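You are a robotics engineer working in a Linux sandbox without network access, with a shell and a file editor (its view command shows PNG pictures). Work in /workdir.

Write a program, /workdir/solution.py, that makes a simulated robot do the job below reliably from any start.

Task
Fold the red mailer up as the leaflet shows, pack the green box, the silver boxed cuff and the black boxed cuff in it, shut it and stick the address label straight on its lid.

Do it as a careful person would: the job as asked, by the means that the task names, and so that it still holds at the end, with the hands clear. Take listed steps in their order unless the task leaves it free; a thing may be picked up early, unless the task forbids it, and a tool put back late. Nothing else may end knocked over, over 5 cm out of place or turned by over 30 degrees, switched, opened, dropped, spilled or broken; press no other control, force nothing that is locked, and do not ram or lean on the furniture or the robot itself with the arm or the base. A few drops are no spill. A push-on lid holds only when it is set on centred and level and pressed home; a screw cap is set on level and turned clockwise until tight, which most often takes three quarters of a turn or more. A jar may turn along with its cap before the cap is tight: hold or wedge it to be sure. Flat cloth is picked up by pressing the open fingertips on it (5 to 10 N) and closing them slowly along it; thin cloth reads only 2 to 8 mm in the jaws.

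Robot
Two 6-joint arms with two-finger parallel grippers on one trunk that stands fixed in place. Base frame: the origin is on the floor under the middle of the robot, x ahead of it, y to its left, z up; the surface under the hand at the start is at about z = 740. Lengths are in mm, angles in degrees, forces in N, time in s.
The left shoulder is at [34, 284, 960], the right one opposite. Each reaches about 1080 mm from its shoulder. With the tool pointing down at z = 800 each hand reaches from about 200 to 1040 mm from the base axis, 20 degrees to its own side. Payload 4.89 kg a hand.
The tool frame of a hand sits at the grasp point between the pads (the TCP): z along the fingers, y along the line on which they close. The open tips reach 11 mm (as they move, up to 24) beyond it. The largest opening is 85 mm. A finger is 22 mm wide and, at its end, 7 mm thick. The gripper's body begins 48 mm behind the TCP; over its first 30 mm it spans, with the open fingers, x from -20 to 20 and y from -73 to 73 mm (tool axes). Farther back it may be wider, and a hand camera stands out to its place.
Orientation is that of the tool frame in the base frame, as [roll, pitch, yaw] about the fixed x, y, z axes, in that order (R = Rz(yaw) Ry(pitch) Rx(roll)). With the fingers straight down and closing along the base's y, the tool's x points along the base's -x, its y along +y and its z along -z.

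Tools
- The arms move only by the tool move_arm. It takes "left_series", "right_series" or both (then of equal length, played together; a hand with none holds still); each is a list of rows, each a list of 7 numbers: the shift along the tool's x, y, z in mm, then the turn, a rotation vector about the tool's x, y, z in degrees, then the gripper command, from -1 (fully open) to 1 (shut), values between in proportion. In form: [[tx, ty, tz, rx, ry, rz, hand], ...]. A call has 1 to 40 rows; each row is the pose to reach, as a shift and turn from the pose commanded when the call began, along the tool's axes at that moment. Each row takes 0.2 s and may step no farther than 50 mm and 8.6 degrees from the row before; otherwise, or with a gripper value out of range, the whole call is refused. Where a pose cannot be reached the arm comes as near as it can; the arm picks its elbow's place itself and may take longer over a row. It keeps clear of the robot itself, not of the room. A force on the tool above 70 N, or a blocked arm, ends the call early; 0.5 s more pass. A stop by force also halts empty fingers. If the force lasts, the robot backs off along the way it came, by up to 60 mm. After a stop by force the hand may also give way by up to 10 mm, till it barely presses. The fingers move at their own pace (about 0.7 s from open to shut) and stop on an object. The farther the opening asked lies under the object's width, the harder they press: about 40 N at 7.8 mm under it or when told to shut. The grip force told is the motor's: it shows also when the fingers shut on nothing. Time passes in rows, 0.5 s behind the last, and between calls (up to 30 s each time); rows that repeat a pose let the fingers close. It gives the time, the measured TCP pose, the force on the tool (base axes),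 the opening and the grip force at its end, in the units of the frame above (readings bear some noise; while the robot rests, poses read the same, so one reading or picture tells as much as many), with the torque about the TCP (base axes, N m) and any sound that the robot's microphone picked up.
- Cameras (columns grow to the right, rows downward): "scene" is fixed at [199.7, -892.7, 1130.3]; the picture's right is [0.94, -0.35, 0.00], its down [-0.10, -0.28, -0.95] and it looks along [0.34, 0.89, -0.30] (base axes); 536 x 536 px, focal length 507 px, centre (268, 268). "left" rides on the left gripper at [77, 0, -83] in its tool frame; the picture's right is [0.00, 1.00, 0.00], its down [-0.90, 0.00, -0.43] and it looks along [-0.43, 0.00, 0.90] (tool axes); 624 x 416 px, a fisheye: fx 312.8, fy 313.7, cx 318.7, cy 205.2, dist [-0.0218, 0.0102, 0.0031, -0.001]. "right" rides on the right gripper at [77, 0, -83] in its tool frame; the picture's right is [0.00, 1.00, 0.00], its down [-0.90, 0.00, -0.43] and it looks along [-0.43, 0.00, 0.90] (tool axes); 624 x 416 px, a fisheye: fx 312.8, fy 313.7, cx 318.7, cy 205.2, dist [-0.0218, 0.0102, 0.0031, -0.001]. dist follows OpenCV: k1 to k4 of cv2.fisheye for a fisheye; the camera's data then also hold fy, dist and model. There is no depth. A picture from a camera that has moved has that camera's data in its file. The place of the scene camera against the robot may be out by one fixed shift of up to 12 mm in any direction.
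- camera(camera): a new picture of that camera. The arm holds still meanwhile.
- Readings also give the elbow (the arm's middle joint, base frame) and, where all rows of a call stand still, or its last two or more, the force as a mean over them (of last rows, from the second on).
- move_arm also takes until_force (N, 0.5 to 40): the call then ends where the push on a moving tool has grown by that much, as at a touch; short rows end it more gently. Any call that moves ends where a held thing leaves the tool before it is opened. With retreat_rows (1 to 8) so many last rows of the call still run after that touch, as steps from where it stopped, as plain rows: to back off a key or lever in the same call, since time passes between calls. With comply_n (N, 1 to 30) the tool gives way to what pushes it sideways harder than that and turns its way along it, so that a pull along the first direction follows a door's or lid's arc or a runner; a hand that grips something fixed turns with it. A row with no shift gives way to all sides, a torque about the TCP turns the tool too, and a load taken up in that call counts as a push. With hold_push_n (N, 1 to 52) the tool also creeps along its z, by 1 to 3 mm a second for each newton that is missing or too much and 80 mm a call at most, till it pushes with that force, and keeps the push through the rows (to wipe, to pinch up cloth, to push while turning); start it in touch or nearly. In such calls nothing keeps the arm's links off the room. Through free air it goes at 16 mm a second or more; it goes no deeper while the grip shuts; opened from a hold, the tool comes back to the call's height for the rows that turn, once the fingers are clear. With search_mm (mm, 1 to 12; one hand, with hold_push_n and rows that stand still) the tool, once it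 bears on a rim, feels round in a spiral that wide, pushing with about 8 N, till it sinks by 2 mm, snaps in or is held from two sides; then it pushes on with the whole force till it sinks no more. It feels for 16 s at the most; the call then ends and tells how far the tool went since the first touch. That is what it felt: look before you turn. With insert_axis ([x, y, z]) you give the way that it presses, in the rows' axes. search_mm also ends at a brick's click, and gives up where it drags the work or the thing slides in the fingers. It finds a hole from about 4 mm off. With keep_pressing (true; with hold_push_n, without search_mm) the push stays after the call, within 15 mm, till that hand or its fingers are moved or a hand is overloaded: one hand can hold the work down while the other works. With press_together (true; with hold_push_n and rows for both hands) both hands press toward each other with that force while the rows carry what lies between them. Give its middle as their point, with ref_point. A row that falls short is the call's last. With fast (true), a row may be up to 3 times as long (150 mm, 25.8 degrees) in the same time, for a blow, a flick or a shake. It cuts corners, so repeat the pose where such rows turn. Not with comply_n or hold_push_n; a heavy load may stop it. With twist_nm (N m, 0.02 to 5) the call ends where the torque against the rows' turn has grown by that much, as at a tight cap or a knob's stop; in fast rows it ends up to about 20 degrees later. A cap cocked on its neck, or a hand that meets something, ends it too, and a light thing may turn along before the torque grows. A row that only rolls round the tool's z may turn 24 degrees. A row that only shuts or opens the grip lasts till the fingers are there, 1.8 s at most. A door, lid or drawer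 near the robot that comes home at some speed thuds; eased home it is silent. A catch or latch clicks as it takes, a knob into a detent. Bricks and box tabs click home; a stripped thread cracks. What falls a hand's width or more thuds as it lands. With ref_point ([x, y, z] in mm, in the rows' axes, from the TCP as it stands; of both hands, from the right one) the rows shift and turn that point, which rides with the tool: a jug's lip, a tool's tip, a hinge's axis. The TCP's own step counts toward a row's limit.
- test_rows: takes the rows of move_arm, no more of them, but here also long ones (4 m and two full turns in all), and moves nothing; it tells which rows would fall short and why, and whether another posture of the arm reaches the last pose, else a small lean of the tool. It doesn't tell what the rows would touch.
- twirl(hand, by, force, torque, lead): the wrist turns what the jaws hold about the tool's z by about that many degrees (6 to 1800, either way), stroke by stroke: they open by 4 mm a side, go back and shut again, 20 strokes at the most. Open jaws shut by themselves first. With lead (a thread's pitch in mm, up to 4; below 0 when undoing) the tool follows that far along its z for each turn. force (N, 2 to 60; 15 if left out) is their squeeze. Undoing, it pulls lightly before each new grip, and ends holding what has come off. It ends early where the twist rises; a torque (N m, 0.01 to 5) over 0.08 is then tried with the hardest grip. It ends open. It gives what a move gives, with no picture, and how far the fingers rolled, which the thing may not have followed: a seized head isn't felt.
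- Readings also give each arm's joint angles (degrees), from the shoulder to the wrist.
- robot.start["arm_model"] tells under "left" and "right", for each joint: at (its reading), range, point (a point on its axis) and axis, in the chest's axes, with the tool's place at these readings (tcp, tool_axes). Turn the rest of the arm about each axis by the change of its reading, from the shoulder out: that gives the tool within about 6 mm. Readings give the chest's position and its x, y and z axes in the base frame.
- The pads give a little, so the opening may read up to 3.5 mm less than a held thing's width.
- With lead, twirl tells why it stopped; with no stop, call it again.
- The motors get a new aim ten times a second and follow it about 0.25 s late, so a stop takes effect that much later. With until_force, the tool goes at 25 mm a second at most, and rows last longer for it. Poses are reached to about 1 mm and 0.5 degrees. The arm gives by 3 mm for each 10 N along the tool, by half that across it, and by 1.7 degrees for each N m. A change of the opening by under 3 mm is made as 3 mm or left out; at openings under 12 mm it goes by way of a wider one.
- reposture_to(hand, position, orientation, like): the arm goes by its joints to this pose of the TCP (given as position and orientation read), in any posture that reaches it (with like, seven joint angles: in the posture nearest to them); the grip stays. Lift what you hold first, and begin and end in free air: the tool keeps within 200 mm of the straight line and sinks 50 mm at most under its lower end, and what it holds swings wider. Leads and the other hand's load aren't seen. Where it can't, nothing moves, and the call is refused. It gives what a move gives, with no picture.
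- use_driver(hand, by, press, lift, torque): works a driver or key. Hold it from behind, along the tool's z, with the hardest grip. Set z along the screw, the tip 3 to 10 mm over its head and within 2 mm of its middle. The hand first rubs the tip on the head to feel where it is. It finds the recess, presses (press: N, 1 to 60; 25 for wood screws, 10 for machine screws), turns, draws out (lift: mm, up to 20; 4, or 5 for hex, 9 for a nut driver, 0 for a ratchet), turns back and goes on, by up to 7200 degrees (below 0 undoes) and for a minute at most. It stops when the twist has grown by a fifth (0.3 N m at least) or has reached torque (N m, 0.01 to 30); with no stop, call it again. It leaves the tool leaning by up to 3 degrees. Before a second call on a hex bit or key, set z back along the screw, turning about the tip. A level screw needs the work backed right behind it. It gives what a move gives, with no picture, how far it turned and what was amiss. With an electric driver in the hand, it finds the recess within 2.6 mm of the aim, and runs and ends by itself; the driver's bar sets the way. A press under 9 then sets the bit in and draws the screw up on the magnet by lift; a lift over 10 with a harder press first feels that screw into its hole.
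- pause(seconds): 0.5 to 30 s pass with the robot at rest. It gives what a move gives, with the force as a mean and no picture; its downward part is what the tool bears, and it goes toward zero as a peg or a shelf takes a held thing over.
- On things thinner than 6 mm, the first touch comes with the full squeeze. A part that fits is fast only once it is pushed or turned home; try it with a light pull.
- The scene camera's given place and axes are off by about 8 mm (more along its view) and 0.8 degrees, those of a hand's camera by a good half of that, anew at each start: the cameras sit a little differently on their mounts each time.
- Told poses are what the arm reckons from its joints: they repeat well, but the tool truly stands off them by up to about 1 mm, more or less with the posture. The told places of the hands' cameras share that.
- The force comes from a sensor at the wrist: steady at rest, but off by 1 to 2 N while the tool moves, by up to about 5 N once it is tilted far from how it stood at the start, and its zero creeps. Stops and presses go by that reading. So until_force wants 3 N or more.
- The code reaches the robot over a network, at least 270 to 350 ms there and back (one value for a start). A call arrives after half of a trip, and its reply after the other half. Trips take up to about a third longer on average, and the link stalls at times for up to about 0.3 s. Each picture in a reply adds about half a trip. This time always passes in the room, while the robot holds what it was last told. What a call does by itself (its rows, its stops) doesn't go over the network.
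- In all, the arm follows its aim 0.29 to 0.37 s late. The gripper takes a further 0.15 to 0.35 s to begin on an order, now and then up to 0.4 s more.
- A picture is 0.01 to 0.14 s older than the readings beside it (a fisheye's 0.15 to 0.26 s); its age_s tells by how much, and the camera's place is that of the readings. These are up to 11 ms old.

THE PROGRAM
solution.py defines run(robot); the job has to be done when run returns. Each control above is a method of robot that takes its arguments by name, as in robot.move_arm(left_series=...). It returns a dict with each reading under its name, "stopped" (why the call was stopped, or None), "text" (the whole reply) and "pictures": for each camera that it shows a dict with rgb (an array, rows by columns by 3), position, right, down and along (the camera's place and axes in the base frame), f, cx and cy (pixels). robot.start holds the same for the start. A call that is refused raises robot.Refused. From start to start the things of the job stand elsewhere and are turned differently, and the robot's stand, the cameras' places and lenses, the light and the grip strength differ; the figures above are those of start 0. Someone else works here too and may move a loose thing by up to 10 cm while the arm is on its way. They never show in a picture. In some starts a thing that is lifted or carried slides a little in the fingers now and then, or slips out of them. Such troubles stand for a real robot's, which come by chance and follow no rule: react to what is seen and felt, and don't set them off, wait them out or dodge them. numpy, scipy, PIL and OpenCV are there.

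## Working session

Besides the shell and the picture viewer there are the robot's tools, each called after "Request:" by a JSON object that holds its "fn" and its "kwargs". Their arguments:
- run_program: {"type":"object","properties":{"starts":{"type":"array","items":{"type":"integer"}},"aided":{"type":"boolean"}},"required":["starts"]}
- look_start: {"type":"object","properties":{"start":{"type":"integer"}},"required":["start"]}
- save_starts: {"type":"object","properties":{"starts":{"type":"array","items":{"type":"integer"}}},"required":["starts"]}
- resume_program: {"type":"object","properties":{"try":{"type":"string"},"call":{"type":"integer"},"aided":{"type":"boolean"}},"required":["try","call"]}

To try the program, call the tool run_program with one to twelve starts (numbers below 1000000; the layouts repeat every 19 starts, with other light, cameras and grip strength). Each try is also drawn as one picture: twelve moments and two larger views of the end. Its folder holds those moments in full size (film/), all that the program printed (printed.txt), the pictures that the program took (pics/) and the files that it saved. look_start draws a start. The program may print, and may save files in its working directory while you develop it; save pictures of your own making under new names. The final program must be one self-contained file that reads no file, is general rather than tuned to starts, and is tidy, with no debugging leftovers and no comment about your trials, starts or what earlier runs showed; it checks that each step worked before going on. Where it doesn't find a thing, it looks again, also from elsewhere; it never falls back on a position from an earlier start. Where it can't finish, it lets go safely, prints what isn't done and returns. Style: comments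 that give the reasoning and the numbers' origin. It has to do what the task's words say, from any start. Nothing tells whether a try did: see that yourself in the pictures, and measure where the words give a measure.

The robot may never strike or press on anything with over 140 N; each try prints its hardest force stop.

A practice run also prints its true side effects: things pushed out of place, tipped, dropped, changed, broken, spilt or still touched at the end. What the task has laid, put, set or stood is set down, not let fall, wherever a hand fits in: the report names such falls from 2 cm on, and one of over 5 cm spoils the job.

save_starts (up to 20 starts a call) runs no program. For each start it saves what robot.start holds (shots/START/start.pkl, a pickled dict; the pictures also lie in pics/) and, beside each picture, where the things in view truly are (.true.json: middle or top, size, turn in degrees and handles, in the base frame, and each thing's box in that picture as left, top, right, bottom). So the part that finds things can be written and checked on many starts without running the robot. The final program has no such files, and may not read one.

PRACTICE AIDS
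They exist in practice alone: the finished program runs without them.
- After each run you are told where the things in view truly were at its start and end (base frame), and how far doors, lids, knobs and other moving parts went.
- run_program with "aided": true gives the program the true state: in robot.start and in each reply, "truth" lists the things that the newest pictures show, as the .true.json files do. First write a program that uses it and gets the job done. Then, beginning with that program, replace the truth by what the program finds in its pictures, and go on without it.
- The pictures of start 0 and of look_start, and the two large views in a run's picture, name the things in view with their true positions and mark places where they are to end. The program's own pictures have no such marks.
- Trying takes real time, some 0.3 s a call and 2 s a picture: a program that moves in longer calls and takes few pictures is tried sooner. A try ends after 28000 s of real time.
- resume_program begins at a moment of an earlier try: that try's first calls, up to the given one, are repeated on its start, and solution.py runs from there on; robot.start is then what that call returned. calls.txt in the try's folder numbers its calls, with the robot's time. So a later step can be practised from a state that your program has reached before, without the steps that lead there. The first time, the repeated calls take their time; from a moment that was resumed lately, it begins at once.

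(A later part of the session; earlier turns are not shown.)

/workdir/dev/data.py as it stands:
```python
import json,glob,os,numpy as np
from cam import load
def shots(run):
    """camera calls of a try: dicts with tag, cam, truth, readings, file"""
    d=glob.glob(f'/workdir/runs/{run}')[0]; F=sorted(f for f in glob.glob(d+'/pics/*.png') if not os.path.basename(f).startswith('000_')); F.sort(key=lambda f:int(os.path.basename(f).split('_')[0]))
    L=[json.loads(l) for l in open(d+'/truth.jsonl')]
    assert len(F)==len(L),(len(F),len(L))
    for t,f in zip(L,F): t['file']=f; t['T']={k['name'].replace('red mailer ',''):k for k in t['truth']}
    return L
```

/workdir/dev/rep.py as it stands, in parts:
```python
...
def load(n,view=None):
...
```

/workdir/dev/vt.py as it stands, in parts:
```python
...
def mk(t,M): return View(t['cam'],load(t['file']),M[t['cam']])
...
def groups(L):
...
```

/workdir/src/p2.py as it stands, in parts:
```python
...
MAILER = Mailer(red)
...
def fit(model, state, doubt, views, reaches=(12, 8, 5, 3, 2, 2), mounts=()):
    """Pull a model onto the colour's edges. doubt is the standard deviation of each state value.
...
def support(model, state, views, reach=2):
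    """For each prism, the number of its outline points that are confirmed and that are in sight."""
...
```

```bash
cd /workdir && cat src/p6.py src/p7.py
```

```text
# ----------------------------------------------------------------------------------------- packing

class Packer(Folder):
    """Things are carried 15 mm over the table where they can be, so that a slip does no harm."""

    def in_tray(self, place):
        return (np.abs((vec(*place[:2], TABLE) - self.origin) @ self.axes)[:2] < (HALF_DEPTH, 113)).all()

    def plan_grip(self, thing):
        """Orientation, width between the jaws and fingertip height of a grip that the arm can reach.

        Close to the robot's body the hand has to lean away from it, about its closing direction.
        """
        length, width, top = thing.size
        floor = 3 if self.in_tray(thing.place) else 0
        for tilt in (0, 15, 25):
            for across, turn in [(width, 0)] + [(length, 90)] * (tilt > 0 and length < 70):
                yaw = (thing.place[2] + turn + 90) % 180 - 90
                for height in floor + 0.2 * tilt + vec(*thing.heights):
                    for R in (lean(yaw=yaw), lean(yaw=yaw - np.copysign(180, yaw))):
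                        R = rot(R[:, 1], tilt * np.sign(R[1, 1])) @ R
                        position, now, gap = self.aim[thing.hand]
                        if self.reaches(thing.hand, (position, blend(now, R, 0.5), gap), *[
                                (vec(*thing.place[:2], TABLE + z) - R[:, 2] * tip_reach(across), R, gap)
                                for z in (top + 50, height - 2)]):
                            return R, across, height
        raise Trouble(f'the {thing.name} is out of reach')

    def grasp(self, thing):
        """Look, come close, look again in case the thing was moved meanwhile, and grip it."""
        hand, top = thing.hand, thing.size[2]
        margin = 24
        for _ in range(6):
            self.rise(hand, top + 125)
            # The camera is on the robot's side of the hand, so it also sees from farther out.
            for out in (0, 50, 100):
                above = vec(thing.place[0] + out, thing.place[1], TABLE + top + 125), None, min(85, thing.size[1] + 24)
                if self.reaches(hand, (above[0], self.aim[hand][1], above[2])):
                    self.move(hand, (vec(*above[0][:2], self.aim[hand][0][2]), None, above[2]), above)
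                    break
            self.find(thing)
            R, across, height = self.plan_grip(thing)
            planned, opening = thing.place, min(85, across + margin)

            def at(z):
                return vec(*thing.place[:2], TABLE + z) - R[:, 2] * tip_reach(across), R, opening

            self.move(hand, at(self.aim[hand][0][2] - TABLE - tip_reach(across)), at(top + 15), step=25)
            self.find(thing)
            if np.linalg.norm(thing.place[:2] - planned[:2]) > 8 or self.aim[hand][0][2] > TABLE + 200:
                continue
            self.move(hand, at(top + 15))
            if self.move(hand, at(height), until_force=4):
                # A finger has met a neighbour: go again with the jaws less wide.
                margin = 10
                continue
            # 6 mm under the width makes about 30 N.
            self.move(hand, jaws(across - 6), STAY)
            if abs(self.gap(hand) - across) < 3.5:
                return across
            self.move(hand, jaws(opening), STAY)
        raise Trouble(f'the {thing.name} cannot be gripped')

    def bring(self, thing, route):
        """Carry a thing through the legs of (x, y, lift, yaw) that route yields, and set it down.

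        route is told whether the hand is upright. Returns False if the thing slipped out on the way.
        """
        hand, across = thing.hand, self.grasp(thing)
        position, R, _ = self.aim[hand]
        offset = position - vec(*thing.place[:2], TABLE + 3 * self.in_tray(thing.place))
        # The thing looks the same after half a turn; count its yaw as near the hand's as can be.
        hand_yaw = lean_of(R)[2]
        yaw = hand_yaw + (thing.place[2] - hand_yaw + 90) % 180 - 90
        if across == thing.size[1]:
            yaw = hand_yaw

        def carry(leg, **options):
            turns = [rot(Z, (yaw if goal[3] is None else goal[3]) - yaw) for goal in leg]
            touched = self.move(hand, *[(vec(*goal[:2], TABLE + goal[2]) + turn @ offset, turn @ R, None)
                                        for goal, turn in zip(leg, turns)], **options)
            if self.gap(hand) < across - 4:
                raise Slip(f'the {thing.name} slipped out')
            return touched

        self.carrying = hand, thing.name
        try:
            carry([(*thing.place[:2], 15, None)], step=5)
            for leg in route(R[2, 2] < -0.99):
                carry(leg, step=25)
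            x, y, _, turn = leg[-1]
            if not carry([(x, y, -10, turn)], until_force=4):
                raise Trouble(f'nothing bears the {thing.name}')
            self.move(hand, jaws(across + 12), STAY)
            arrived = True
        except Slip as slip:
            print(slip)
            arrived = False
        self.carrying = None
        thing.place = vec(*self.pose(hand)[0][:2], 0)
        self.rise(hand, 175)
        return arrived

    def free_spots(self):
        """Two bare spots of table beyond the blank's right flap, for the cuffs to wait on."""
        self.move('right', (vec(580, -560, TABLE + 300), DOWN, 85))
        view, around = self.view('right'), np.linspace(-55, 55, 12)
        spots = []
        for spot in ((540, -630), (690, -630), (390, -630), (540, -760), (690, -760)):
            rgb = view.sample(view.project(grid((*spot, 0), around, around, 0)))
            if np.sum(wood(rgb) > 0) > max(40, 0.85 * np.sum(black(rgb) < 0)):
                spots.append(spot)
        if len(spots) < 2:
            raise Trouble('there is no room to put the cuffs aside')
        return sorted(spots[:2])

    def clear_table(self):
        """The cuffs stand where the right arm has to fold, so they are put aside first."""
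        self.play({hand: [(vec(520, side * 300, TABLE + 280), DOWN, 85)] for side, hand in HAND.items()})
        for cuff in self.cuffs:
            self.find(cuff)
        # Near goes to near, and the outer cuff first, so that neither crosses the other's way.
        plan = zip(sorted(self.cuffs, key=lambda cuff: cuff.place[0]), self.free_spots())
        for cuff, spot in sorted(plan, key=lambda pair: pair[0].place[1]):
            if not any(self.bring(cuff, lambda upright: [[(*spot, 15, 0)]]) for _ in range(4)):
                raise Trouble('a cuff keeps slipping')
            self.find(cuff)
        self.cuffs.sort(key=lambda cuff: -cuff.shine)
        self.cuffs[0].name, self.cuffs[1].name = 'silver boxed cuff', 'black boxed cuff'

    def put_in(self, thing, x, y):
        """Set a thing at this spot of the tray's floor, its length along x, and see that it is there."""
        side = 1 if thing.hand == 'left' else -1

        def spot(x, y, lift):
            return *(self.origin + self.axes @ vec(x, y, 0))[:2], lift, self.place[2]

        def route(upright):
            here = (vec(*thing.place[:2], TABLE) - self.origin) @ self.axes
            if not upright:
                # A leaning hand does not fit the tray: set the thing down where it can be taken upright.
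                yield [spot(-60, side * 300, 15)]
                return
            start = (*thing.place[:2], 98, None)
            if side * here[1] > 220:
                # Straight inward first, past the other cuff, and then up beside the tray.
                yield [spot(here[0], side * min(side * here[1], 350), 15), spot(-10, side * 250, 15)]
                start = spot(-10, side * 250, 98)
                self.look()
            yield [start, spot(x, y, 98)]

        for _ in range(5):
            if self.bring(thing, route):
                self.find(thing)
                self.look()
                off = (vec(*thing.place[:2], TABLE) - self.origin) @ self.axes - (x, y, 0)
                askew = (thing.place[2] - self.place[2] + 90) % 180 - 90
                if (np.abs((off[0], off[1], askew)) < (9, 6, 8)).all():
                    self.rise(thing.hand, 200)
                    self.move(thing.hand, self.tip((-20, side * 230, 200), DOWN, 85))
                    return
        raise Trouble(f'the {thing.name} does not get into its place')

    def pack(self):
        """The green box in the middle and a cuff on either side, clear of the wings and the tuck flap."""
        self.recentre(FOLDING_PLACE)
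        self.move('left', (vec(420, 330, TABLE + 260), DOWN, 85))
        self.find(self.green)
        self.put_in(self.green, 12, 0)
        for cuff, y in zip(self.cuffs, (54, -54)):
            self.put_in(cuff, 11, y)


# ---------------------------------------------------------------------------------------- shutting

class Shutter(Packer):
    def fold_wing(self, side):
        """One hand presses the upright lid down by its flap, and the other sweeps the wing inward."""
        hand = HAND[side]

        def at(fold, radius=50, up=0):
            c, s = cos_sin(fold)
            along, normal = vec(-s, side * c, 0), vec(c, side * s, 0)
            R = lean(np.interp(fold, (-40, 0, 90, 180), (25, 14, 0, -15)), side * 50)
            return self.tip(self.on_lid(0, 65 + up, side * 102) + radius * along + clearance(R, normal) * normal, R)

        if self.angles[f'{hand} wing'] > 82:
            return
        self.recentre(LABELLING_PLACE)
        self.hold_lid(-side)
        self.rise(hand, 240)
        self.move(hand, at(0, 160, 100), at(-45, 110), at(-45, 55))
        self.move(hand, *map(at, np.linspace(-45, 170, 19)[1:]), STAY, step=30)
        self.move(hand, *map(at, (150, 125, 100, 80, 60)), at(35, 100, 40), step=30)
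        self.release_lid(-side)
        self.angles[f'{hand} wing'] = 90

    def fold_tuck(self):
        """Crease the tuck flap so that it rests at about 55 degrees, while the right hand holds the tray."""
        def at(slope, fold, gap=0, out=0):
            return self.on_tuck('left', slope, fold, gap, out)

        if self.angles['tuck'] > 42:
            return
        R = lean(-5, -30)
        self.move('right', self.tip((-45, -170, 140), R), self.tip((-40, -113, 100), R, 0, (0, -7)))
        self.check_unmoved()
        if not self.move('right', self.tip((-40, -110, 70), R, 0, (0, -7)), until_force=4):
            raise Trouble('the side wall is not felt')
        self.press('right', 20, keep_pressing=True)
        self.take_tuck('left')
        self.move('left', at(-10, 0), at(-18, 10), *[at(-20, fold) for fold in np.linspace(20, 112, 10)])
        self.move('left', at(-18, 90), at(-15, 75), at(-12, 58))
        self.move('left', jaws(50), STAY)
        self.move('left', at(-12, 58, 50, 90), self.tip((-20, 230, 330), DOWN))
        self.move('right', self.tip((-45, -150, 130), R))
        self.angles.update(lid=-11, tuck=55)

    def shut_lid(self):
        """Take lid and flap between the open jaws, steer the flap behind the front wall and push down."""
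        def on_flap(slope, fold, along, tilt):
            """The front finger's pad on the outside of the flap."""
            point = self.on_lid(slope, LID) + rot(Y, -slope - fold) @ vec(1.5, 0, along)
            return self.tip(point, lean(tilt, 0, -90), 85, (0, -42.5))

        def astride(slope, fold):
            """A finger on either side of the tuck's crease, 40 mm down the wedge that it makes."""
            half = 90 - fold / 2
            R, (c, s) = rot(Y, half - slope) @ lean(yaw=-90), cos_sin(half)
            return self.tip(self.on_lid(slope, LID) + 40 * R[:, 2], R, 2 * (40 * s + 1.5) / c)

        def on_top(slope, along, tilt=0, gap=85):
            """The rear finger's tip on the lid."""
            return self.tip(self.on_lid(slope, along, 0, -1.5), lean(tilt, 0, -90), gap, (0, gap / 2))

        slope = self.slope()
        if slope > 85:
            return
        self.move('right', self.tip((-45, -300, 240), DOWN))
        self.rise('left', 330)
        self.move('left', jaws(85), self.tip((20, 0, 340), lean(yaw=-90), 85))
        self.check_unmoved()
        self.move('left', on_flap(slope, 30, 75, 0), on_flap(slope, 55, 52, 0))
        self.move('left', on_flap(slope + 5, 75, 50, 5), on_flap(0, 90, 48, 15), on_flap(5, 105, 48, 22))
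        # Folded to 116 degrees, the flap's edge passes inside the front wall.
        self.move('left', astride(10, 110), astride(15, 115))
        self.move('left', *[astride(angle, 116) for angle in (20, 25, 30, 35, 40, 45, 50, 55, 58, 61, 63)])
        self.move('left', on_top(65, 84, -28, 62), on_top(68, 88, -20, 75), on_top(72, 95, -10),
                  on_top(80, 100), on_top(88, 100), on_top(92, 100), STAY)
        self.move('left', on_top(88, 100), on_top(80, 100), on_top(70, 100))
        self.angles.update(lid=90, tuck=89, front=90)

    def shut(self):
        self.inspect('lid')
        for side, hand in HAND.items():
            self.make_sure({'lid': (-30, 10), f'{hand} wing': (82, 103)}, self.fold_wing, side)
        self.make_sure({'lid': (-30, 10), 'tuck': (42, 75)}, self.fold_tuck)
        self.make_sure({'lid': (86, 110)}, self.shut_lid)


# --------------------------------------------------------------------------------------- labelling

LID_TOP = 82.0                      # height of the shut lid's upper face
LABEL_SPOT = vec(0, -24, 0)         # where the leaflet shows the label's middle, in the mailer frame


class Labeller(Shutter):
    """The left hand holds the label by the front right corner, the jaws closing on its faces."""

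    @staticmethod
    def at_label(place, x, height, gap=0, tilt=55):
        """The lower fingertip at this point of the label's frame, in line with that corner."""
        axes = rot(Z, place[2])
        R = axes @ lean(-tilt, 0, -90)
        return vec(*place[:2], TABLE) + axes @ vec(x, -39, height) - R @ vec(0, -gap / 2, tip_reach(gap)), R, gap

    def peel(self):
        """Slide a finger under the overhang, fold the front third up, pinch it and lift the label off."""
        self.move('left', (vec(540, 300, TABLE + 280), DOWN, 85))
        place = self.find_label()
        self.move('left', (vec(*place[:2], TABLE + 220), lean(yaw=place[2]), 85))
        place = self.find_label()

        def at(*point):
            return self.at_label(place, *point)

        def raised(tilt, radius=11, gap=0, up=0):
            """On the front third, which bends up about a line 17 mm short of the middle."""
            c, s = cos_sin(90 - tilt)
            return at(-LABEL / 6 - radius * c, FEEDER[2] + radius * s + up, gap, tilt)

        self.move('left', at(-60, 220, 24, 0), at(-87, 110, 24))
        self.move('left', at(-72, 68, 24))
        model, views = sheet(FEEDER[2]), [self.view('left')]
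        seen = fit(model, place, vec(8, 8, 3), views)
        confirmed, sight = support(model, seen, views, 4)
        if confirmed.sum() < 0.5 * sight.sum() or np.linalg.norm(seen[:2] - place[:2]) > 10:
            raise Trouble('the label is not where it was')
        self.move('left', at(-40, 68, 24), step=10)
        self.move('left', raised(55, 21, 20), raised(40, 16, 16), raised(30, 11, 16), step=5)
        self.move('left', raised(30), STAY)
        self.move('left', raised(10), step=3, turn=4)
        self.move('left', raised(10, up=35), step=2)
        self.move('left', at(0, 150, 0, 10), step=5)
        self.move('left', at(0, 200, 0, 20), at(-27.7, 200, 0, 60), step=15)
        # The paper reads as 0.3 to 0.4 mm.
        if self.gap('left') < 0.15:
            raise Trouble('the label is not in the fingers')

    def label_on_lid(self):
        """The label's x, y and yaw as the right hand sees it from over the lid."""
        view = self.view('right')
        found = find_patches(sheet(LID_TOP), (LABEL, LABEL), LID_TOP, view)
        found = [f for f in found if f[0] > 0.45 and np.linalg.norm(f[1:3] - self.origin[:2]) < 90]
        if not found:
            raise Trouble('the label is not seen on the lid')
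        _, x, y, yaw = found[0]
        return vec(x, y, self.place[2] + (yaw - self.place[2] + 45) % 90 - 45)

    def dab(self, x, y, **options):
        """Press the label down at this point of it. Its glue takes after a second at 10 N."""
        def at(height):
            return self.tip(LABEL_SPOT + (x, y, height), lean(yaw=90))

        self.move('right', at(max(95, self.tip_point('right')[2])), at(LID_TOP + 8))
        self.move('right', at(LID_TOP - 12), until_force=3, step=2)
        self.press('right', 10, rows=8, **options)

    def stick(self):
        """Lay the label on loosely, steer it straight by sight, and only then press it down."""
        watch = self.tip((33, -64, 215), lean(yaw=90))
        self.move('right', watch)
        self.look()
        goal = vec(*(self.origin + self.axes @ LABEL_SPOT)[:2], self.place[2])
        place = goal

        def at(*point):
            return self.at_label(place, *point)

        def laid(slope, gap=0):
            """The far edge on the lid and the rear two thirds at this slope; 15 mm of the front in the jaws."""
            (c, s), (cj, sj) = cos_sin(slope), cos_sin(35)
            return at(LABEL / 2 - 66.7 * c - 15 * cj, LID_TOP - 0.5 + 66.7 * s + 15 * sj, gap)

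        self.move('left', at(-60, 200), at(-40, 170), step=30, turn=5)
        self.move('left', *map(laid, (50, 40, 30, 20, 8)), step=5)
        for _ in range(5):
            seen = self.label_on_lid()
            if (np.abs(seen - goal) < (1, 1, 0.5)).all():
                break
            turn = goal[2] - seen[2]
            place = vec(*(goal[:2] + rot(Z, turn)[:2, :2] @ (place - seen)[:2]), place[2] + turn)
            self.move('left', laid(8), step=3, turn=3)
        self.dab(33, 0, keep_pressing=True)
        self.move('left', laid(4))
        self.move('left', laid(4, 16), STAY)
        self.move('left', at(-62, LID_TOP + 11.5, 16), at(-100, LID_TOP + 44.5, 16), step=5)
        self.move('right', (self.pose('right')[0] + 20 * Z, None, None))
        self.move('right', self.tip((33, -175, 150), lean(yaw=90)))
        self.move('left', at(-100, LID_TOP + 100, 16, 50), self.tip((-40, 270, 270), DOWN, 16))
        for x, y in ((0, 0), (33, 33), (33, -33), (0, -33), (0, 33), (-33, 33), (-33, 0), (-33, -33)):
            self.move('right', (self.pose('right')[0] + 14 * Z, None, None))
            self.dab(x, y)
        self.rise('right', 215)
        self.move('right', (*watch[:2], 85))
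        self.look('lid')
        askew = self.label_on_lid()[2] - self.place[2]
        if abs(askew) > 4 or self.angles['lid'] < 86:
            raise Trouble(f'the label is {askew:.0f} degrees askew and the lid at {self.angles["lid"]:.0f} degrees')

    def label(self):
        self.move('right', self.tip((-20, -230, 230), DOWN))
        for tries_left in (2, 1, 0):
            try:
                self.peel()
                break
            except Trouble as trouble:
                print(f'peel: {trouble}')
                if not tries_left:
                    raise
                self.withdraw()
        self.stick()


def run(robot):
    job = Labeller(robot)
    steps = [('find the mailer', job.survey), ('put the cuffs aside', job.clear_table),
             ('fold the mailer', job.fold_tray), ('pack it', job.pack), ('shut it', job.shut),
             ('stick the label on', job.label)]
    for number, (_, step) in enumerate(steps):
        try:
            step()
        except (Trouble, robot.Refused) as trouble:
            print(f'Stopped: {trouble}. Not done: {", ".join(name for name, _ in steps[number:])}.')
            job.withdraw()
            return
    print('The mailer is folded, packed, shut and labelled.')
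```

```bash
cd /workdir && cat src/dbg.py dev/build.py dev/ed.py dev/sumlog.py; ls runs | tail -30
```

```text
# ============================================================ development only
import json, traceback, time as _time, inspect as _inspect
np.set_printoptions(precision=1, suppress=True, linewidth=200)
def note(*a):
    with open('log.txt', 'a') as f: print(*a, file=f)

class Proxy:
    def __init__(s, r): s.r = r; s.start = r.start; s.Refused = r.Refused; s.last = r.start; s.T = {}; s.n = 0
    def where(s):
        names = [f.function for f in _inspect.stack(0)[2:]]
        return '/'.join(n for n in names[::-1] if n not in ('_run_module_as_main', '_run_code', 'run', '<module>', 'wrapped', 'move', 'play', 'make_sure', '<listcomp>', '<genexpr>', 'view', 'main', '_run'))[-70:]
    def move_arm(s, **kw):
        r = s.last = s.r.move_arm(**kw); s.n += 1
        opts = {k: v for k, v in kw.items() if not k.endswith('series') and k != 'insert_axis'}
        for h in ('left', 'right'):
            if h + '_series' in kw:
                note(f"  t={r['time_s']:.1f} {s.where()} {h[0]} n={len(kw[h+'_series'])} p={vec(*r[h+'_position'])} F={vec(*r[h+'_force'])} gap={r[h+'_finger_gap']:.1f} {opts or ''} {(r['stopped'] or '')[:60]} {'CLICK' if 'click' in r['text'] else ''} {'THUD' if 'thud' in r['text'] else ''}")
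        return r
    def test_rows(s, **kw):
        r = s.r.test_rows(**kw); s.n += 1
        if 'every row is in reach' not in r['text']: note('   test', s.where(), r['text'][:160].replace('\n', ' '))
        return r
    def camera(s, camera):
        r = s.r.camera(camera=camera); T = r.get('truth', []); s.n += 1
        for t in T: s.T[t['name'].replace('red mailer ', '') + (str(t['centre']) if 'cuff' in t['name'] else '')] = t
        with open('truth.jsonl', 'a') as f:
            print(json.dumps(dict(tag=s.where(), cam=camera, truth=T, **{k: v for k, v in s.last.items() if k.startswith(('left_', 'right_', 'time'))})), file=f)
        return r

def _ab(n): return ''.join(w[0] for w in n.split())

def dump(job, tag):
    st = dict(tag=tag, time=job.reply['time_s'], n=job.robot.n, place=None if job.place is None else list(map(float, job.place)), angles={k: float(v) for k, v in job.angles.items()},
              mounts={k: v.tolist() for k, v in job.mounts.items()}, gains={k: v.tolist() for k, v in job.gains.items()},
              things=[(t.name, None if t.place is None else list(map(float, t.place)), float(t.shine)) for t in [job.green] + job.cuffs])
    with open('state.jsonl', 'a') as f: print(json.dumps(st), file=f)

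def restore(job, st):
    job.place = None if st['place'] is None else vec(*st['place']); job.angles.update(st['angles'])
    for k, v in st['mounts'].items(): job.mounts[k][:] = v
    job.gains = {k: np.array(v, np.float32) for k, v in st['gains'].items()}
    for t, (n, p, sh) in zip([job.green] + job.cuffs, st['things']): t.name, t.place, t.shine = n, None if p is None else vec(*p), sh

def _wrap(cls, name, before=None, after=None):
    f = getattr(cls, name)
    def wrapped(self, *a, **k):
        if before: before(self, name, a)
        try: r = f(self, *a, **k)
        except Trouble as e:
            note(f'!! {name}{a if name != "make_sure" else ""}: {e}')
            raise
        if after: after(self, name, a, r)
        return r
    wrapped.__name__ = name
    setattr(cls, name, wrapped)

def _step(job, name, a):
    tag = name + ' ' + ' '.join(getattr(x, 'name', str(x)) for x in a if not callable(x))
    note(f"== {tag} t={job.reply['time_s']:.1f} call={job.robot.n}"); dump(job, tag)

def _looked(job, name, a, r):
    T = dict(job.robot.T); m = T.get('red mailer'); job.robot.T.clear()
    err = m and job.place - vec(*m['centre'][:2], m['yaw'] + 90)
    note(f"LOOK t={job.reply['time_s']:.1f} place={job.place} err={err} tilt={m and m['tilt']} agree={job._agree:.2f} seen:", ' '.join(f"{_ab(c)}={job.angles[c]:.0f}" for c in a), '| true:',
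         ' '.join(f"{_ab(n)}={t['now']:.0f}" for n, t in sorted(T.items()) if 'now' in t and abs(t['now']) > .5))

def _found(job, name, a, r):
    t = a[0]; best = None
    for n, k in job.robot.T.items():
        if 'cuff' in n or 'green' in n:
            c = k.get('centre') or k.get('top'); d = t.place[:2] - c[:2]
            if best is None or np.linalg.norm(d) < np.linalg.norm(best[1]): best = n, d, (t.place[2] - k.get('yaw', 0) + 90) % 180 - 90
    note(f"FIND t={job.reply['time_s']:.1f} {t.name} {t.place} shine={t.shine:.2f} ->", best and f'{best[0][:10]} err={best[1]} {best[2]:.1f}'); job.robot.T.clear()

def _label(job, name, a, r):
    k = [t for n, t in job.robot.T.items() if 'label' in n and 'feeder' not in n]
    note(f"LABEL t={job.reply['time_s']:.1f} {name} {r} true", [(t['name'], t.get('centre') or t.get('top'), t.get('yaw')) for t in k])

_agreement = Eyes.agreement
def _ag(state, views):
    Eyes._agree = _agreement(state, views)
    return Eyes._agree
Eyes.agreement = staticmethod(_ag); Eyes._agree = 0
for _n in ('survey',): _wrap(Eyes, _n, _step, _looked)
_wrap(Eyes, 'look', None, _looked); _wrap(Eyes, 'find', None, _found); _wrap(Eyes, 'find_label', None, _label); _wrap(Labeller, 'label_on_lid', None, _label)
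for _c, _ns in ((Folder, 'fold_tray raise_back push_back raise_front fold_ears straighten_walls fold_side latch'), (Packer, 'clear_table pack put_in bring'),
                (Shutter, 'shut fold_wing fold_tuck shut_lid'), (Labeller, 'label peel stick')):
    for _n in _ns.split(): _wrap(_c, _n, _step)
def show(job, tag='', cams=('scene',), only=None):
    job.robot.T.clear()
    for c in cams: job.robot.camera(c)
    T = job.robot.T; m = T.get('red mailer')
    print(tag, job.reply['time_s'], '|', m and (m['centre'], m['yaw'] + 90, m['tilt']), ' '.join(f"{_ab(n)}={t['now']:.0f}" for n, t in sorted(T.items()) if 'now' in t and abs(t['now']) > .5 and (not only or _ab(n) in only)),
          '| F', job.force('left'), job.force('right'), f"gap {job.gap('left'):.1f} {job.gap('right'):.1f}")
_run = run
RESUME = None
def run(robot):
    p = Proxy(robot)
    try:
        if RESUME:
            job = Labeller(p); restore(job, RESUME[0]); globals()['job'] = job; exec(RESUME[1], globals())
        else: _run(p)
    except Exception:
        print(traceback.format_exc()[-1500:])
    print('end', p.last['time_s'], 'calls', p.n)
"""build.py final | dbg | resume RUN TAG[#k] CODE"""
import sys,glob,json,re,os
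os.chdir('/workdir')
t='\n'.join(open(f'src/{n}.py').read().strip('\n')+'\n\n' for n in 'p1 p2 p2b p3 p4 p5 p6 p7'.split()).rstrip('\n')+'\n'
m=sys.argv[1]
if m!='final': t+=open('src/dbg.py').read()
if m=='resume':
    d=glob.glob(f'runs/{sys.argv[2]}*')[0]; tag,_,k=sys.argv[3].partition('#')
    S=[s for s in map(json.loads,open(d+'/state.jsonl')) if s['tag'].startswith(tag)]; s=S[int(k or 0)]
    t=t.replace('RESUME = None',f'RESUME = {(s,sys.argv[4])!r}')
    c=[l for l in open(d+'/calls.txt') if f" {s['time']:.1f} s" in l]
    print(d,s['tag'],s['time'],s['n']); print(''.join(c))
open('solution.py','w').write(t); compile(t,'solution.py','exec')
print(len(t.splitlines()),'lines')
import re
class Ed:
    def __init__(s,f): s.f=f; s.t=open(f).read()
    def sub(s,a,b):
        assert s.t.count(a)==1,(a,s.t.count(a)); s.t=s.t.replace(a,b); s.save()
    def method(s,name,text):
        m=re.search(r'    def '+name+r'\(.*?(?=\n    def |\n\S|\Z)',s.t,re.S); s.t=s.t[:m.start()]+text.strip('\n')+s.t[m.end():]; s.save()
    def save(s): open(s.f,'w').write(s.t)
"""sumlog.py RUNGLOB: the worst vision errors and anything odd"""
import sys,glob,re,numpy as np
for d in sorted(glob.glob(f'/workdir/runs/{sys.argv[1]}*'),key=lambda d:(d.split('_start')[0],int(d.split('start')[-1]))):
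    try: L=open(d+'/log.txt').read().splitlines()
    except FileNotFoundError: continue
    print('#',d.split('/')[-1]); step=''; worst=np.zeros(3); ag=1
    for l in L:
        if l.startswith('=='): step=l[3:].split(' t=')[0]
        if l.startswith('!!') or 'THUD' in l: print('  ',step,'|',l[:150])
        if l.startswith('LOOK'):
            m=re.search(r'err=\[(.*?)\]',l); a=float(re.search(r'agree=([\d.]+)',l)[1]); ag=min(ag,a); t=re.search(r't=([\d.]+)',l)[1]
            if m:
                e=np.array(m[1].split(),float); e[2]=(e[2]+45)%90-45; worst=np.where(abs(e)>abs(worst),e,worst)
                if (abs(e)>(3,3,1.2)).any(): print('  ',step,t,'err',e,'agree',a)
            if a<.6: print('  ',step,t,'agree',a)
            seen=dict(re.findall(r'(\w+)=(-?\d+)',l.split('seen:')[1].split('|')[0])); true=dict(re.findall(r'(\w+)=(-?\d+)',l.split('true:')[1]))
            for k,v in seen.items():
                tk={'f':'fw','b':'bw','rw':'rlw','lw':'llw','t':'tf','ro':'row','lo':'low'}.get(k,k)
                if tk in true and abs(int(v)-int(true[tk]))>5: print('  ',step,t,k,v,'true',true[tk])
        if l.startswith('FIND'):
            m=re.search(r'err=\[(.*?)\] (\S+)',l)
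            if m and (np.abs(np.array(m[1].split()+[m[2]],float))>(4,4,3)).any(): print('  ',step,'|',l[:130])
    print('   worst',worst,'agree',ag,'shine',[re.search(r'shine=(\S+)',l)[1] for l in L if l.startswith('FIND') and 'cuff' in l.split('->')[0]][:10])
    for l in L[::-1]:
        if l.startswith('LABEL'): print('  ',l[:130]); break
065_start1
065_start14
065_start6
065_start9
066_start9
067_start1
068_start1
069_start0
069_start14
069_start8
069_start9
070_start14
071_start14
072_start0
072_start14
072_start9
073_start14
074_start14
075_start14
076_start9
077_start1
077_start2
077_start3
077_start4
077_start5
077_start6
077_start7
077_start8
078_start8
079_start8
```

```bash
cd /workdir && tail -12 runs/077_start4/log.txt | cut -c1-220; ls runs/077_start4/pics | tail -8; cat runs/077_start4/printed.txt | tail; cat dev/tile.py; ls dev
```

```text
  t=966.4 label/peel l n=2 p=[604.9 373.2 845.4] F=[-2.9  0.6  0.6] gap=0.4    
  t=968.4 label/peel l n=5 p=[615.2 370.  849.1] F=[-3.1  1.6 -0.9] gap=0.4    
  t=973.0 label/peel l n=18 p=[616.4 369.7 885.3] F=[ 0.4  0.2 -0.2] gap=0.4    
  t=975.4 label/peel l n=7 p=[634.  363.6 914. ] F=[ 0.8 -0.2 -0.3] gap=0.4    
  t=978.3 label/peel l n=9 p=[591.8 378.  952.8] F=[ 1.5 -1.1  0.9] gap=0.4    
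== stick  t=978.3 call=539
  t=981.8 label/stick r n=12 p=[ 540.7 -137.7  978.9] F=[-0.1  0.  -0.5] gap=0.0    
!! look(): the mailer does not look as it should
!! stick(): the mailer does not look as it should
!! label(): the mailer does not look as it should
  t=986.6 withdraw l n=5 p=[543.1 394.4 983.2] F=[ 1.5 -0.6  1.2] gap=0.4    
  t=988.4 withdraw r n=4 p=[ 541.3 -136.6 1039. ] F=[-0.6  0.9 -0.5] gap=0.0    
568_left.json
568_left.png
577_scene.json
577_scene.png
578_left.json
578_left.png
579_right.json
579_right.png
Stopped: the mailer does not look as it should. Not done: stick the label on.
end 988.4 calls 545
import sys,cv2,numpy as np
# usage: tile.py out ncols scale files...
out,nc,sc=sys.argv[1],int(sys.argv[2]),float(sys.argv[3])
ims=[]
for f in sys.argv[4:]:
    im=cv2.imread(f); im=cv2.resize(im,None,fx=sc,fy=sc,interpolation=cv2.INTER_CUBIC if sc>1 else cv2.INTER_AREA)
    cv2.putText(im,f.split('/')[-1],(4,14),0,0.45,(0,255,255),1); ims.append(im)
H=max(i.shape[0] for i in ims); W=max(i.shape[1] for i in ims)
nr=(len(ims)+nc-1)//nc; T=np.zeros((nr*H,nc*W,3),np.uint8)
for k,im in enumerate(ims): T[k//nc*H:k//nc*H+im.shape[0],k%nc*W:k%nc*W+im.shape[1]]=im
cv2.imwrite(out,T)
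avg.py
base0.py
build.py
cam.py
cuf.py
data.py
ed.py
edges.py
grn.py
job.py
job_old.py
job_v1.py
kin.py
lib.py
ov.py
rep.py
res.py
sim.py
sumlog.py
tile.py
top.py
trk.py
vt.py
```

```bash
cd /workdir && P=runs/077_start4/pics && python dev/tile.py /tmp/a.png 3 0.8 $P/577_scene.png $P/578_left.png $P/579_right.png; cat dev/ov.py dev/vt.py dev/rep.py | head -80
```

```text
from vt import *
A=np.load('../tmp/blank.npy'); A=(A+A[::-1])/2; im=A[...,::-1].astype(np.uint8).copy()
for n,(_,_,_,o) in MAILER.panels.items():
    p=((np.array(o)+(160,290))/.4*16).astype(np.int32); cv2.polylines(im,[p],True,(255,0,0),1,cv2.LINE_AA,4)
cv2.imwrite('../tmp/a.png',im[690:])
import sys,time; sys.path.insert(0,'/workdir/dev')
from data import *
exec(open('/workdir/src/p1.py').read()+open('/workdir/src/p2.py').read()+open('/workdir/src/p2b.py').read())
np.set_printoptions(precision=1,suppress=True,linewidth=200)
TN={'front':'front wall','back':'back wall','tuck':'tuck flap'}
def tname(n): return TN.get(n,n.replace('wing','lid wing').replace('outer','outer wall').replace('inner','inner wall').replace('rim','wall top'))
def tstate(T):
    m=T['red mailer']; return np.r_[m['centre'][:2],m['yaw']+90,[T[tname(n)]['now'] if tname(n) in T else np.nan for n in MAILER.creases]]
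def merged(L):
    T={}
    for t in L: T.update(t['T'])
    return T
def mk(t,M): return View(t['cam'],load(t['file']),M[t['cam']])
def mounts(): return {c:np.zeros(6) for c in CAMERAS}
DOUBT={'scene':vec(12,12,12,.8,.8,.8),'left':vec(4,4,4,.5,.5,.5),'right':vec(4,4,4,.5,.5,.5)}
def calib(run,L=None):
    L=L or shots(run); S=[t for t in L if t['tag'] in('start','survey')]; M=mounts(); V=[mk(t,M) for t in S]
    x=search(MAILER,np.r_[450,0,0,np.zeros(16)],V[:6],200,45)
    x=fit(MAILER,x,np.r_[20,20,10,np.zeros(16)],V[3:6],(20,14,10))
    x=fit(MAILER,x,np.r_[20,20,10,np.zeros(16)],V,(16,12,8,5,3,2,2),[(M[c],DOUBT[c]) for c in CAMERAS])
    return L,M,V,x
def draw(model,x,v,sc=2,reach=3):
    im=cv2.resize(v.rgb[...,::-1].astype(np.uint8),None,fx=sc,fy=sc,interpolation=cv2.INTER_CUBIC); o=Outline(model,x,v,reach)
    for p,m,h in zip(o.pixels,o.miss,o.hidden): cv2.circle(im,tuple(int(u*16) for u in (p+.5)*sc-.5),20,(200,200,200) if h else (255,0,0) if np.isnan(m) else (0,160,0),-1,cv2.LINE_AA,4)
    return im
def groups(L):
    last=np.zeros(19); i=0
    while i<len(L):
        j=i
        while j<len(L) and L[j]['time_s']==L[i]['time_s'] and L[j]['tag']==L[i]['tag']: j+=1
        T=merged(L[i:j]); known=np.zeros(19,bool)
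        if 'red mailer' in T: x=tstate(T); known=np.isfinite(x); last=np.where(known,x,last)
        elif T:
            for k,n in enumerate(MAILER.creases):
                if tname(n) in T: last=last.copy(); last[3+k]=T[tname(n)]['now']; known[3+k]=True
        yield L[i]['tag'],list({t['cam']:t for t in L[i:j]}.values()),last,known,T
        i=j
AB=['x','y','yaw']+[''.join(w[0] for w in n.split()) for n in MAILER.creases]
import sys,time,traceback,atexit; sys.path.insert(0,'/workdir/dev')
exec(open('/workdir/dev/lib.py').read()+open('/workdir/dev/job.py').read())
from sim import Sim
def setup(view=None,layout=0,imp=2,pre={},**kw):
    S=Sim(layout,**{'things':False,'kk':1.8,**kw}); S.m.opt.impratio=imp; S.preset(**pre); J=Job(S); J.look()
    def hook(t):
        if view is not None: S.snap(t,**view)
        c=[c for c in S.contacts() if not c[0].endswith('/floor') or 'pad' not in c[0]]
        if c: print('      ',c)
        if S.notes: top(S,4)
    J.hook=hook
    if view is not None: atexit.register(lambda:(S.film and S.sheet(),top(S)))
    return S,J

def top(S,n=6):
    print('   notes',sorted(S.notes.items(),key=lambda k:-k[1])[:n]); S.notes={}
def save(S,J,n):
    pickle.dump((S,{k:v for k,v in J.__dict__.items() if k not in('hook','r')}),open(f'/workdir/tmp/{n}.pkl','wb'))
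def load(n,view=None):
    S,D=pickle.load(open(f'/workdir/tmp/{n}.pkl','rb')); S.film=[]; S.notes={}; J=Job(S); J.__dict__.update(D)
    def hook(t):
        if view is not None: S.snap(t,**view)
        c=[c for c in S.contacts() if not c[0].endswith('/floor') or 'pad' not in c[0]]
        if c: print('      ',c[:4])
        if S.notes: top(S,4)
    J.hook=hook
    if view is not None: atexit.register(lambda:(S.film and S.sheet(),top(S)))
    return S,J
```

View /tmp/a.png

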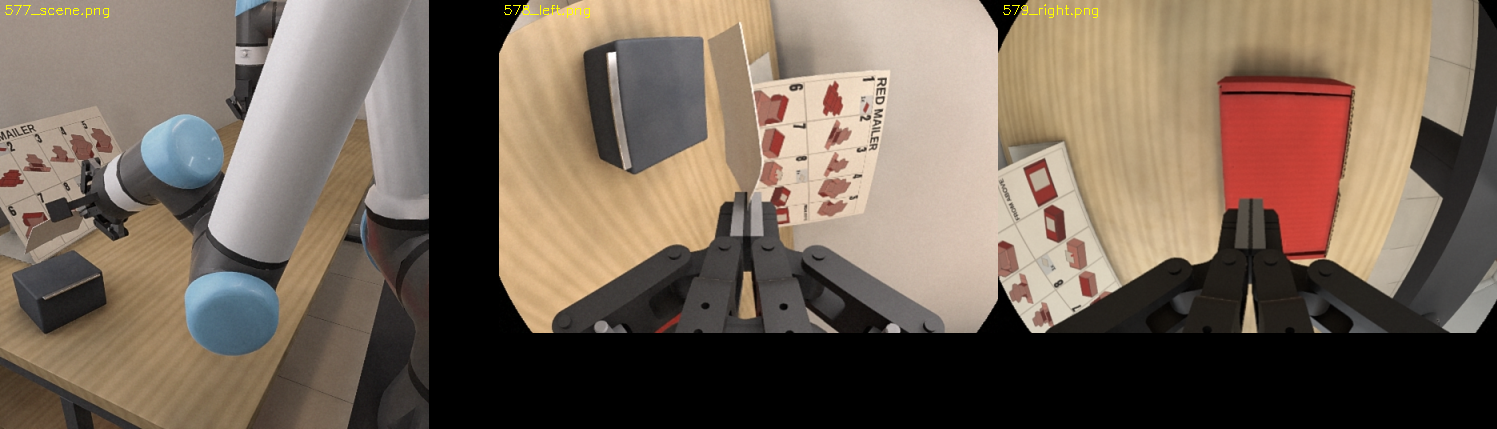

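```bash
cd /workdir && cat dev/data.py; grep -h "agree=0.[567]" runs/077*/log.txt | wc -l; grep -h "agree=" runs/077*/log.txt | wc -l; for s in 1 2 3 4 5 6 7 8; do python -c "
import json;d=json.load(open('runs/077_start$s/pics/'+sorted(__import__('os').listdir('runs/077_start$s/pics'))[0].replace('left','scene').replace('right','scene').replace('.png','.json')));print($s,d['position'])" 2>&1 | tail -1; done; ls shots | head -30; nproc
```

```text
import json,glob,os,numpy as np
from cam import load
def shots(run):
    """camera calls of a try: dicts with tag, cam, truth, readings, file"""
    d=glob.glob(f'/workdir/runs/{run}')[0]; F=sorted(f for f in glob.glob(d+'/pics/*.png') if not os.path.basename(f).startswith('000_')); F.sort(key=lambda f:int(os.path.basename(f).split('_')[0]))
    L=[json.loads(l) for l in open(d+'/truth.jsonl')]
    assert len(F)==len(L),(len(F),len(L))
    for t,f in zip(L,F): t['file']=f; t['T']={k['name'].replace('red mailer ',''):k for k in t['truth']}
    return L
92
391
1 [302.8, 961.0, 1242.8]
2 [81.1, 708.9, 1110.8]
3 [328.8, -774.3, 1202.6]
4 [137.0, 818.1, 1210.5]
5 [175.1, 747.0, 1083.2]
6 [325.2, -1103.3, 1368.5]
7 [123.0, -706.5, 1219.2]
8 [212.7, 1247.0, 1263.7]
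0
1
10
11
12
13
14
15
16
17
18
2
3
4
5
6
7
8
9
2
```

```bash
cd /workdir && python -c "
import pickle;s=pickle.load(open('shots/0/start.pkl','rb'))
import json
print(json.dumps(s['arm_model']['left'],default=lambda o:o.tolist())[:1800]); print([k for k in s])"; cat dev/kin.py | head -40
```

```text
{"at": [10.78, 21.4, 0.0, 84.79, 106.18, 89.99, 10.81], "range": [[-170.0, 170.0], [-95.0, 112.0], [0.0, 0.0], [2.0, 164.0], [-66.0, 273.0], [-170.0, 170.0], [-175.0, 175.0]], "point": [[60.0, 420.0, 0.0], [34.2, 284.4, 0.0], [34.2, 284.4, 0.0], [211.0, 384.1, 395.7], [580.8, 313.7, 286.4], [557.1, 188.9, 286.4], [655.3, 170.2, 186.3]], "axis": [[0.0, 0.0, -1.0], [0.1871, 0.9823, 0.0], [0.0, 0.0, 0.0], [0.1871, 0.9823, 0.0], [-0.1871, -0.9823, 0.0], [0.9824, -0.1871, -0.0003], [0.0003, 0.0002, 1.0]], "slides": [false, false, false, false, false, false, false], "tcp": [655.2, 170.2, 44.3], "tool_axes": [[-1.0, -0.0005, 0.0003], [-0.0005, 1.0, -0.0002], [-0.0003, -0.0002, -1.0]]}
['stopped', 'text', 'time_s', 'left_position', 'left_orientation', 'left_force', 'left_ft_torque', 'left_finger_gap', 'left_finger_force', 'left_joint angles', 'left_elbow', 'right_position', 'right_orientation', 'right_force', 'right_ft_torque', 'right_finger_gap', 'right_finger_force', 'right_joint angles', 'right_elbow', 'chest position', 'chest axes', 'pictures', 'arm_model']
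import numpy as np
from scipy.spatial.transform import Rotation as Rot
class Kin:
    """FK/IK of one arm from start['arm_model'] (mm, degrees)."""
    def __init__(s,start,h):
        m=start['arm_model'][h]; k=[0,1,3,4,5,6]
        C=np.array(start['chest axes']).T; c=np.array(start['chest position'])
        s.at=np.array(m['at'])[k]; s.range=np.array(m['range'])[k]
        s.pt=np.array(m['point'])[k]@C.T+c; s.ax=np.array(m['axis'])[k]@C.T; s.ax/=np.linalg.norm(s.ax,axis=1)[:,None]
        s.tcp=C@m['tcp']+c; s.R=C@np.array(m['tool_axes']).T
    def fk(s,q):
        R=np.eye(3); t=np.zeros(3); P=[]; A=[]
        Rs=Rot.from_rotvec(s.ax*np.radians(q-s.at)[:,None]).as_matrix()
        for p,a,Ri in zip(s.pt,s.ax,Rs):
            P.append(R@p+t); A.append(R@a); t=t+R@(p-Ri@p); R=R@Ri
        return R@s.tcp+t,R@s.R,np.array(P),np.array(A)
    def ik(s,p,R,q):
        q=np.array(q,float)
        for _ in range(40):
            p0,R0,P,A=s.fk(q); e=np.r_[p-p0,200*Rot.from_matrix(R@R0.T).as_rotvec()]
            if np.abs(e).max()<.05: break
            J=np.vstack([np.cross(A,p0-P).T,200*A.T])
            d=np.degrees(J.T@np.linalg.solve(J@J.T+4*np.eye(6),e)); d*=min(1,15/np.abs(d).max())
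            q=np.clip(q+d,*s.range.T)
        return q,np.abs(e).max()
    def capsules(s,q):
        p,R,P,A=s.fk(q); u=(P[1]-P[0]); u/=np.linalg.norm(u); z=R[:,2]
        C=P[5]-z*100; v=C-P[4]; v/=np.linalg.norm(v); w=P[4]-P[3]; w/=np.linalg.norm(w)
        return [(P[1],P[2]+u*131,55),(P[2]+u*131,P[2],58),(P[2],P[3],40),(P[3]-w*20,P[4],42),(P[4]-v*20,C,42),(C-z*15,C+z*75,42)]
```

```bash
cd /workdir && cat > dev/agr.py <<'EOF'
"""agr.py RUNS: per-camera agreement at the true state for each look"""
from vt import *
import json,glob
for run in sys.argv[1:]:
    d=glob.glob(f'/workdir/runs/{run}')[0]; L=shots(run)
    S=[json.loads(l) for l in open(d+'/state.jsonl')][-1]; M={k:np.array(v) for k,v in S['mounts'].items()}
    for tag,g,x,known,T in groups(L):
        if not tag.endswith('look') or len(g)<3: continue
        V=[mk(t,M) for t in g]
        for v in V: v.rgb=v.rgb*np.array(S['gains'].get(v.name,1),np.float32)
        x=fit(MAILER,x,np.r_[2,2,1,np.full(16,1.)],V,(3,2))
        r=[tuple(a.sum() for a in support(MAILER,x,[v])) for v in V]
        al=sum(a for a,b in r)/(sum(b for a,b in r)+30); hd=sum(a for a,b in r[1:])/(sum(b for a,b in r[1:])+30)
        if al<.72 or hd<.72: print(run,f"{g[0]['time_s']:.0f}",tag[-48:],os.path.basename(g[0]['file'])[:3],f'all {al:.2f} hands {hd:.2f}',' '.join(f'{a:.0f}/{b:.0f}' for a,b in r))
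EOF
cd dev && (python agr.py 077_start1 077_start4 > /tmp/a1 2>&1 & python agr.py 077_start5 077_start3 > /tmp/a2 2>&1; wait; cat /tmp/a1 /tmp/a2)
```

```text
077_start1 147 fold_tray/raise_back/hold/check_unmoved/look 115 all 0.78 hands 0.64 334/346 148/276 154/167
077_start1 174 fold_tray/raise_back/hold/check_unmoved/look 137 all 0.75 hands 0.61 322/342 147/267 152/193
077_start1 198 fold_tray/inspect/look 149 all 0.59 hands 0.64 154/325 284/433 251/376
077_start1 206 fold_tray/push_back/check_unmoved/look 153 all 0.78 hands 0.69 295/296 204/285 290/399
077_start1 297 fold_tray/inspect/look 207 all 0.64 hands 0.60 238/330 252/413 262/408
077_start1 356 ray/fold_ears/hold_floor/hold/check_unmoved/look 236 all 0.81 hands 0.67 284/290 78/157 148/152
077_start1 363 ray/fold_ears/hold_floor/hold/check_unmoved/look 242 all 0.78 hands 0.67 251/282 20/74 165/172
077_start1 397 fold_tray/inspect/look 255 all 0.72 hands 0.75 187/288 225/286 243/311
077_start1 411 aighten_walls/hold_floor/hold/check_unmoved/look 260 all 0.80 hands 0.65 294/303 50/140 185/189
077_start1 418 aighten_walls/hold_floor/hold/check_unmoved/look 266 all 0.78 hands 0.69 252/286 18/69 177/185
077_start1 442 fold_tray/inspect/look 276 all 0.62 hands 0.66 160/295 210/305 218/312
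077_start1 452 ray/fold_side/hold_floor/hold/check_unmoved/look 281 all 0.80 hands 0.70 227/237 47/112 197/208
077_start1 460 ray/fold_side/hold_floor/hold/check_unmoved/look 287 all 0.77 hands 0.67 197/211 17/76 192/207
077_start1 536 ray/fold_side/hold_floor/hold/check_unmoved/look 333 all 0.79 hands 0.63 239/249 45/110 127/133
077_start1 543 ray/fold_side/hold_floor/hold/check_unmoved/look 339 all 0.77 hands 0.59 209/216 18/77 125/135
077_start1 1012 label/stick/look 602 all 0.57 hands 0.64 52/113 0/0 105/133
077_start4 134 fold_tray/raise_back/hold/check_unmoved/look 105 all 0.71 hands 0.62 319/381 137/273 151/165
077_start4 155 fold_tray/raise_back/hold/check_unmoved/look 121 all 0.79 hands 0.70 299/310 247/335 134/181
077_start4 162 fold_tray/raise_back/hold/check_unmoved/look 127 all 0.73 hands 0.62 246/265 137/264 149/169
077_start4 186 fold_tray/inspect/look 139 all 0.62 hands 0.67 159/318 304/423 242/361
077_start4 257 fold_tray/raise_front/hold/check_unmoved/look 193 all 0.63 hands 0.71 190/335 130/179 76/81
077_start4 304 fold_tray/inspect/look 210 all 0.63 hands 0.60 267/385 251/400 229/365
077_start4 373 ray/fold_ears/hold_floor/hold/check_unmoved/look 245 all 0.80 hands 0.72 271/313 43/83 145/149
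077_start4 407 fold_tray/inspect/look 258 all 0.68 hands 0.74 167/303 241/314 224/285
077_start4 453 fold_tray/inspect/look 279 all 0.63 hands 0.67 180/318 252/347 172/259
077_start4 471 ray/fold_side/hold_floor/hold/check_unmoved/look 290 all 0.74 hands 0.71 229/300 32/78 183/196
077_start4 635 pack/put_in/bring/route/look 388 all 0.69 hands 0.83 91/180 37/43 159/164
077_start4 982 label/stick/look 577 all 0.42 hands 0.72 0/115 0/0 115/130
077_start5 130 fold_tray/raise_back/hold/check_unmoved/look 102 all 0.71 hands 0.58 279/309 114/261 151/165
077_start5 141 fold_tray/raise_back/look 110 all 0.79 hands 0.70 317/335 302/409 135/186
077_start5 158 fold_tray/raise_back/hold/check_unmoved/look 124 all 0.72 hands 0.60 274/301 123/252 149/175
077_start5 182 fold_tray/inspect/look 136 all 0.61 hands 0.63 175/308 262/429 263/380
077_start5 214 fold_tray/raise_front/hold/check_unmoved/look 159 all 0.80 hands 0.70 317/329 243/325 126/171
077_start5 253 fold_tray/raise_front/hold/check_unmoved/look 191 all 0.68 hands 0.70 185/286 141/196 83/92
077_start5 299 fold_tray/inspect/look 208 all 0.61 hands 0.58 247/357 242/399 228/382
077_start5 383 ray/fold_ears/hold_floor/hold/check_unmoved/look 251 all 0.80 hands 0.68 304/315 123/224 159/161
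077_start5 424 fold_tray/inspect/look 270 all 0.67 hands 0.73 169/300 231/317 229/285
077_start5 469 fold_tray/inspect/look 291 all 0.56 hands 0.59 162/326 180/324 209/304
077_start5 566 ray/fold_side/hold_floor/hold/check_unmoved/look 351 all 0.69 hands 0.75 183/286 46/62 113/120
077_start5 850 shut/fold_wing/check_unmoved/look 520 all 0.80 hands 0.71 183/193 156/179 56/89
077_start5 1052 label/stick/look 626 all 0.82 hands 0.67 143/145 0/0 113/139
077_start3 133 fold_tray/raise_back/hold/check_unmoved/look 102 all 0.66 hands 0.66 234/348 140/241 149/168
077_start3 192 fold_tray/raise_back/hold/check_unmoved/look 138 all 0.71 hands 0.65 285/364 145/245 139/164
077_start3 214 fold_tray/raise_back/hold/check_unmoved/look 154 all 0.77 hands 0.71 344/401 240/339 157/190
077_start3 221 fold_tray/raise_back/hold/check_unmoved/look 160 all 0.71 hands 0.61 306/370 119/241 165/191
077_start3 246 fold_tray/inspect/look 171 all 0.60 hands 0.63 209/399 261/414 277/404
077_start3 254 fold_tray/push_back/check_unmoved/look 175 all 0.75 hands 0.71 357/436 174/234 295/395
077_start3 305 fold_tray/raise_front/hold/check_unmoved/look 213 all 0.72 hands 0.68 305/409 111/166 97/110
077_start3 350 fold_tray/inspect/look 230 all 0.59 hands 0.61 244/453 235/367 250/396
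077_start3 420 ray/fold_ears/hold_floor/hold/check_unmoved/look 265 all 0.77 hands 0.68 288/345 17/63 166/176
077_start3 474 aighten_walls/hold_floor/hold/check_unmoved/look 289 all 0.80 hands 0.68 258/286 16/56 150/159
077_start3 497 fold_tray/inspect/look 298 all 0.64 hands 0.66 187/311 235/340 216/311
077_start3 507 ray/fold_side/hold_floor/hold/check_unmoved/look 303 all 0.77 hands 0.71 256/304 53/113 201/214
077_start3 515 ray/fold_side/hold_floor/hold/check_unmoved/look 309 all 0.75 hands 0.69 246/303 15/61 195/214
077_start3 587 ray/fold_side/hold_floor/hold/check_unmoved/look 353 all 0.75 hands 0.67 225/270 55/111 123/125
077_start3 594 ray/fold_side/hold_floor/hold/check_unmoved/look 359 all 0.70 hands 0.61 208/266 15/62 117/126
```

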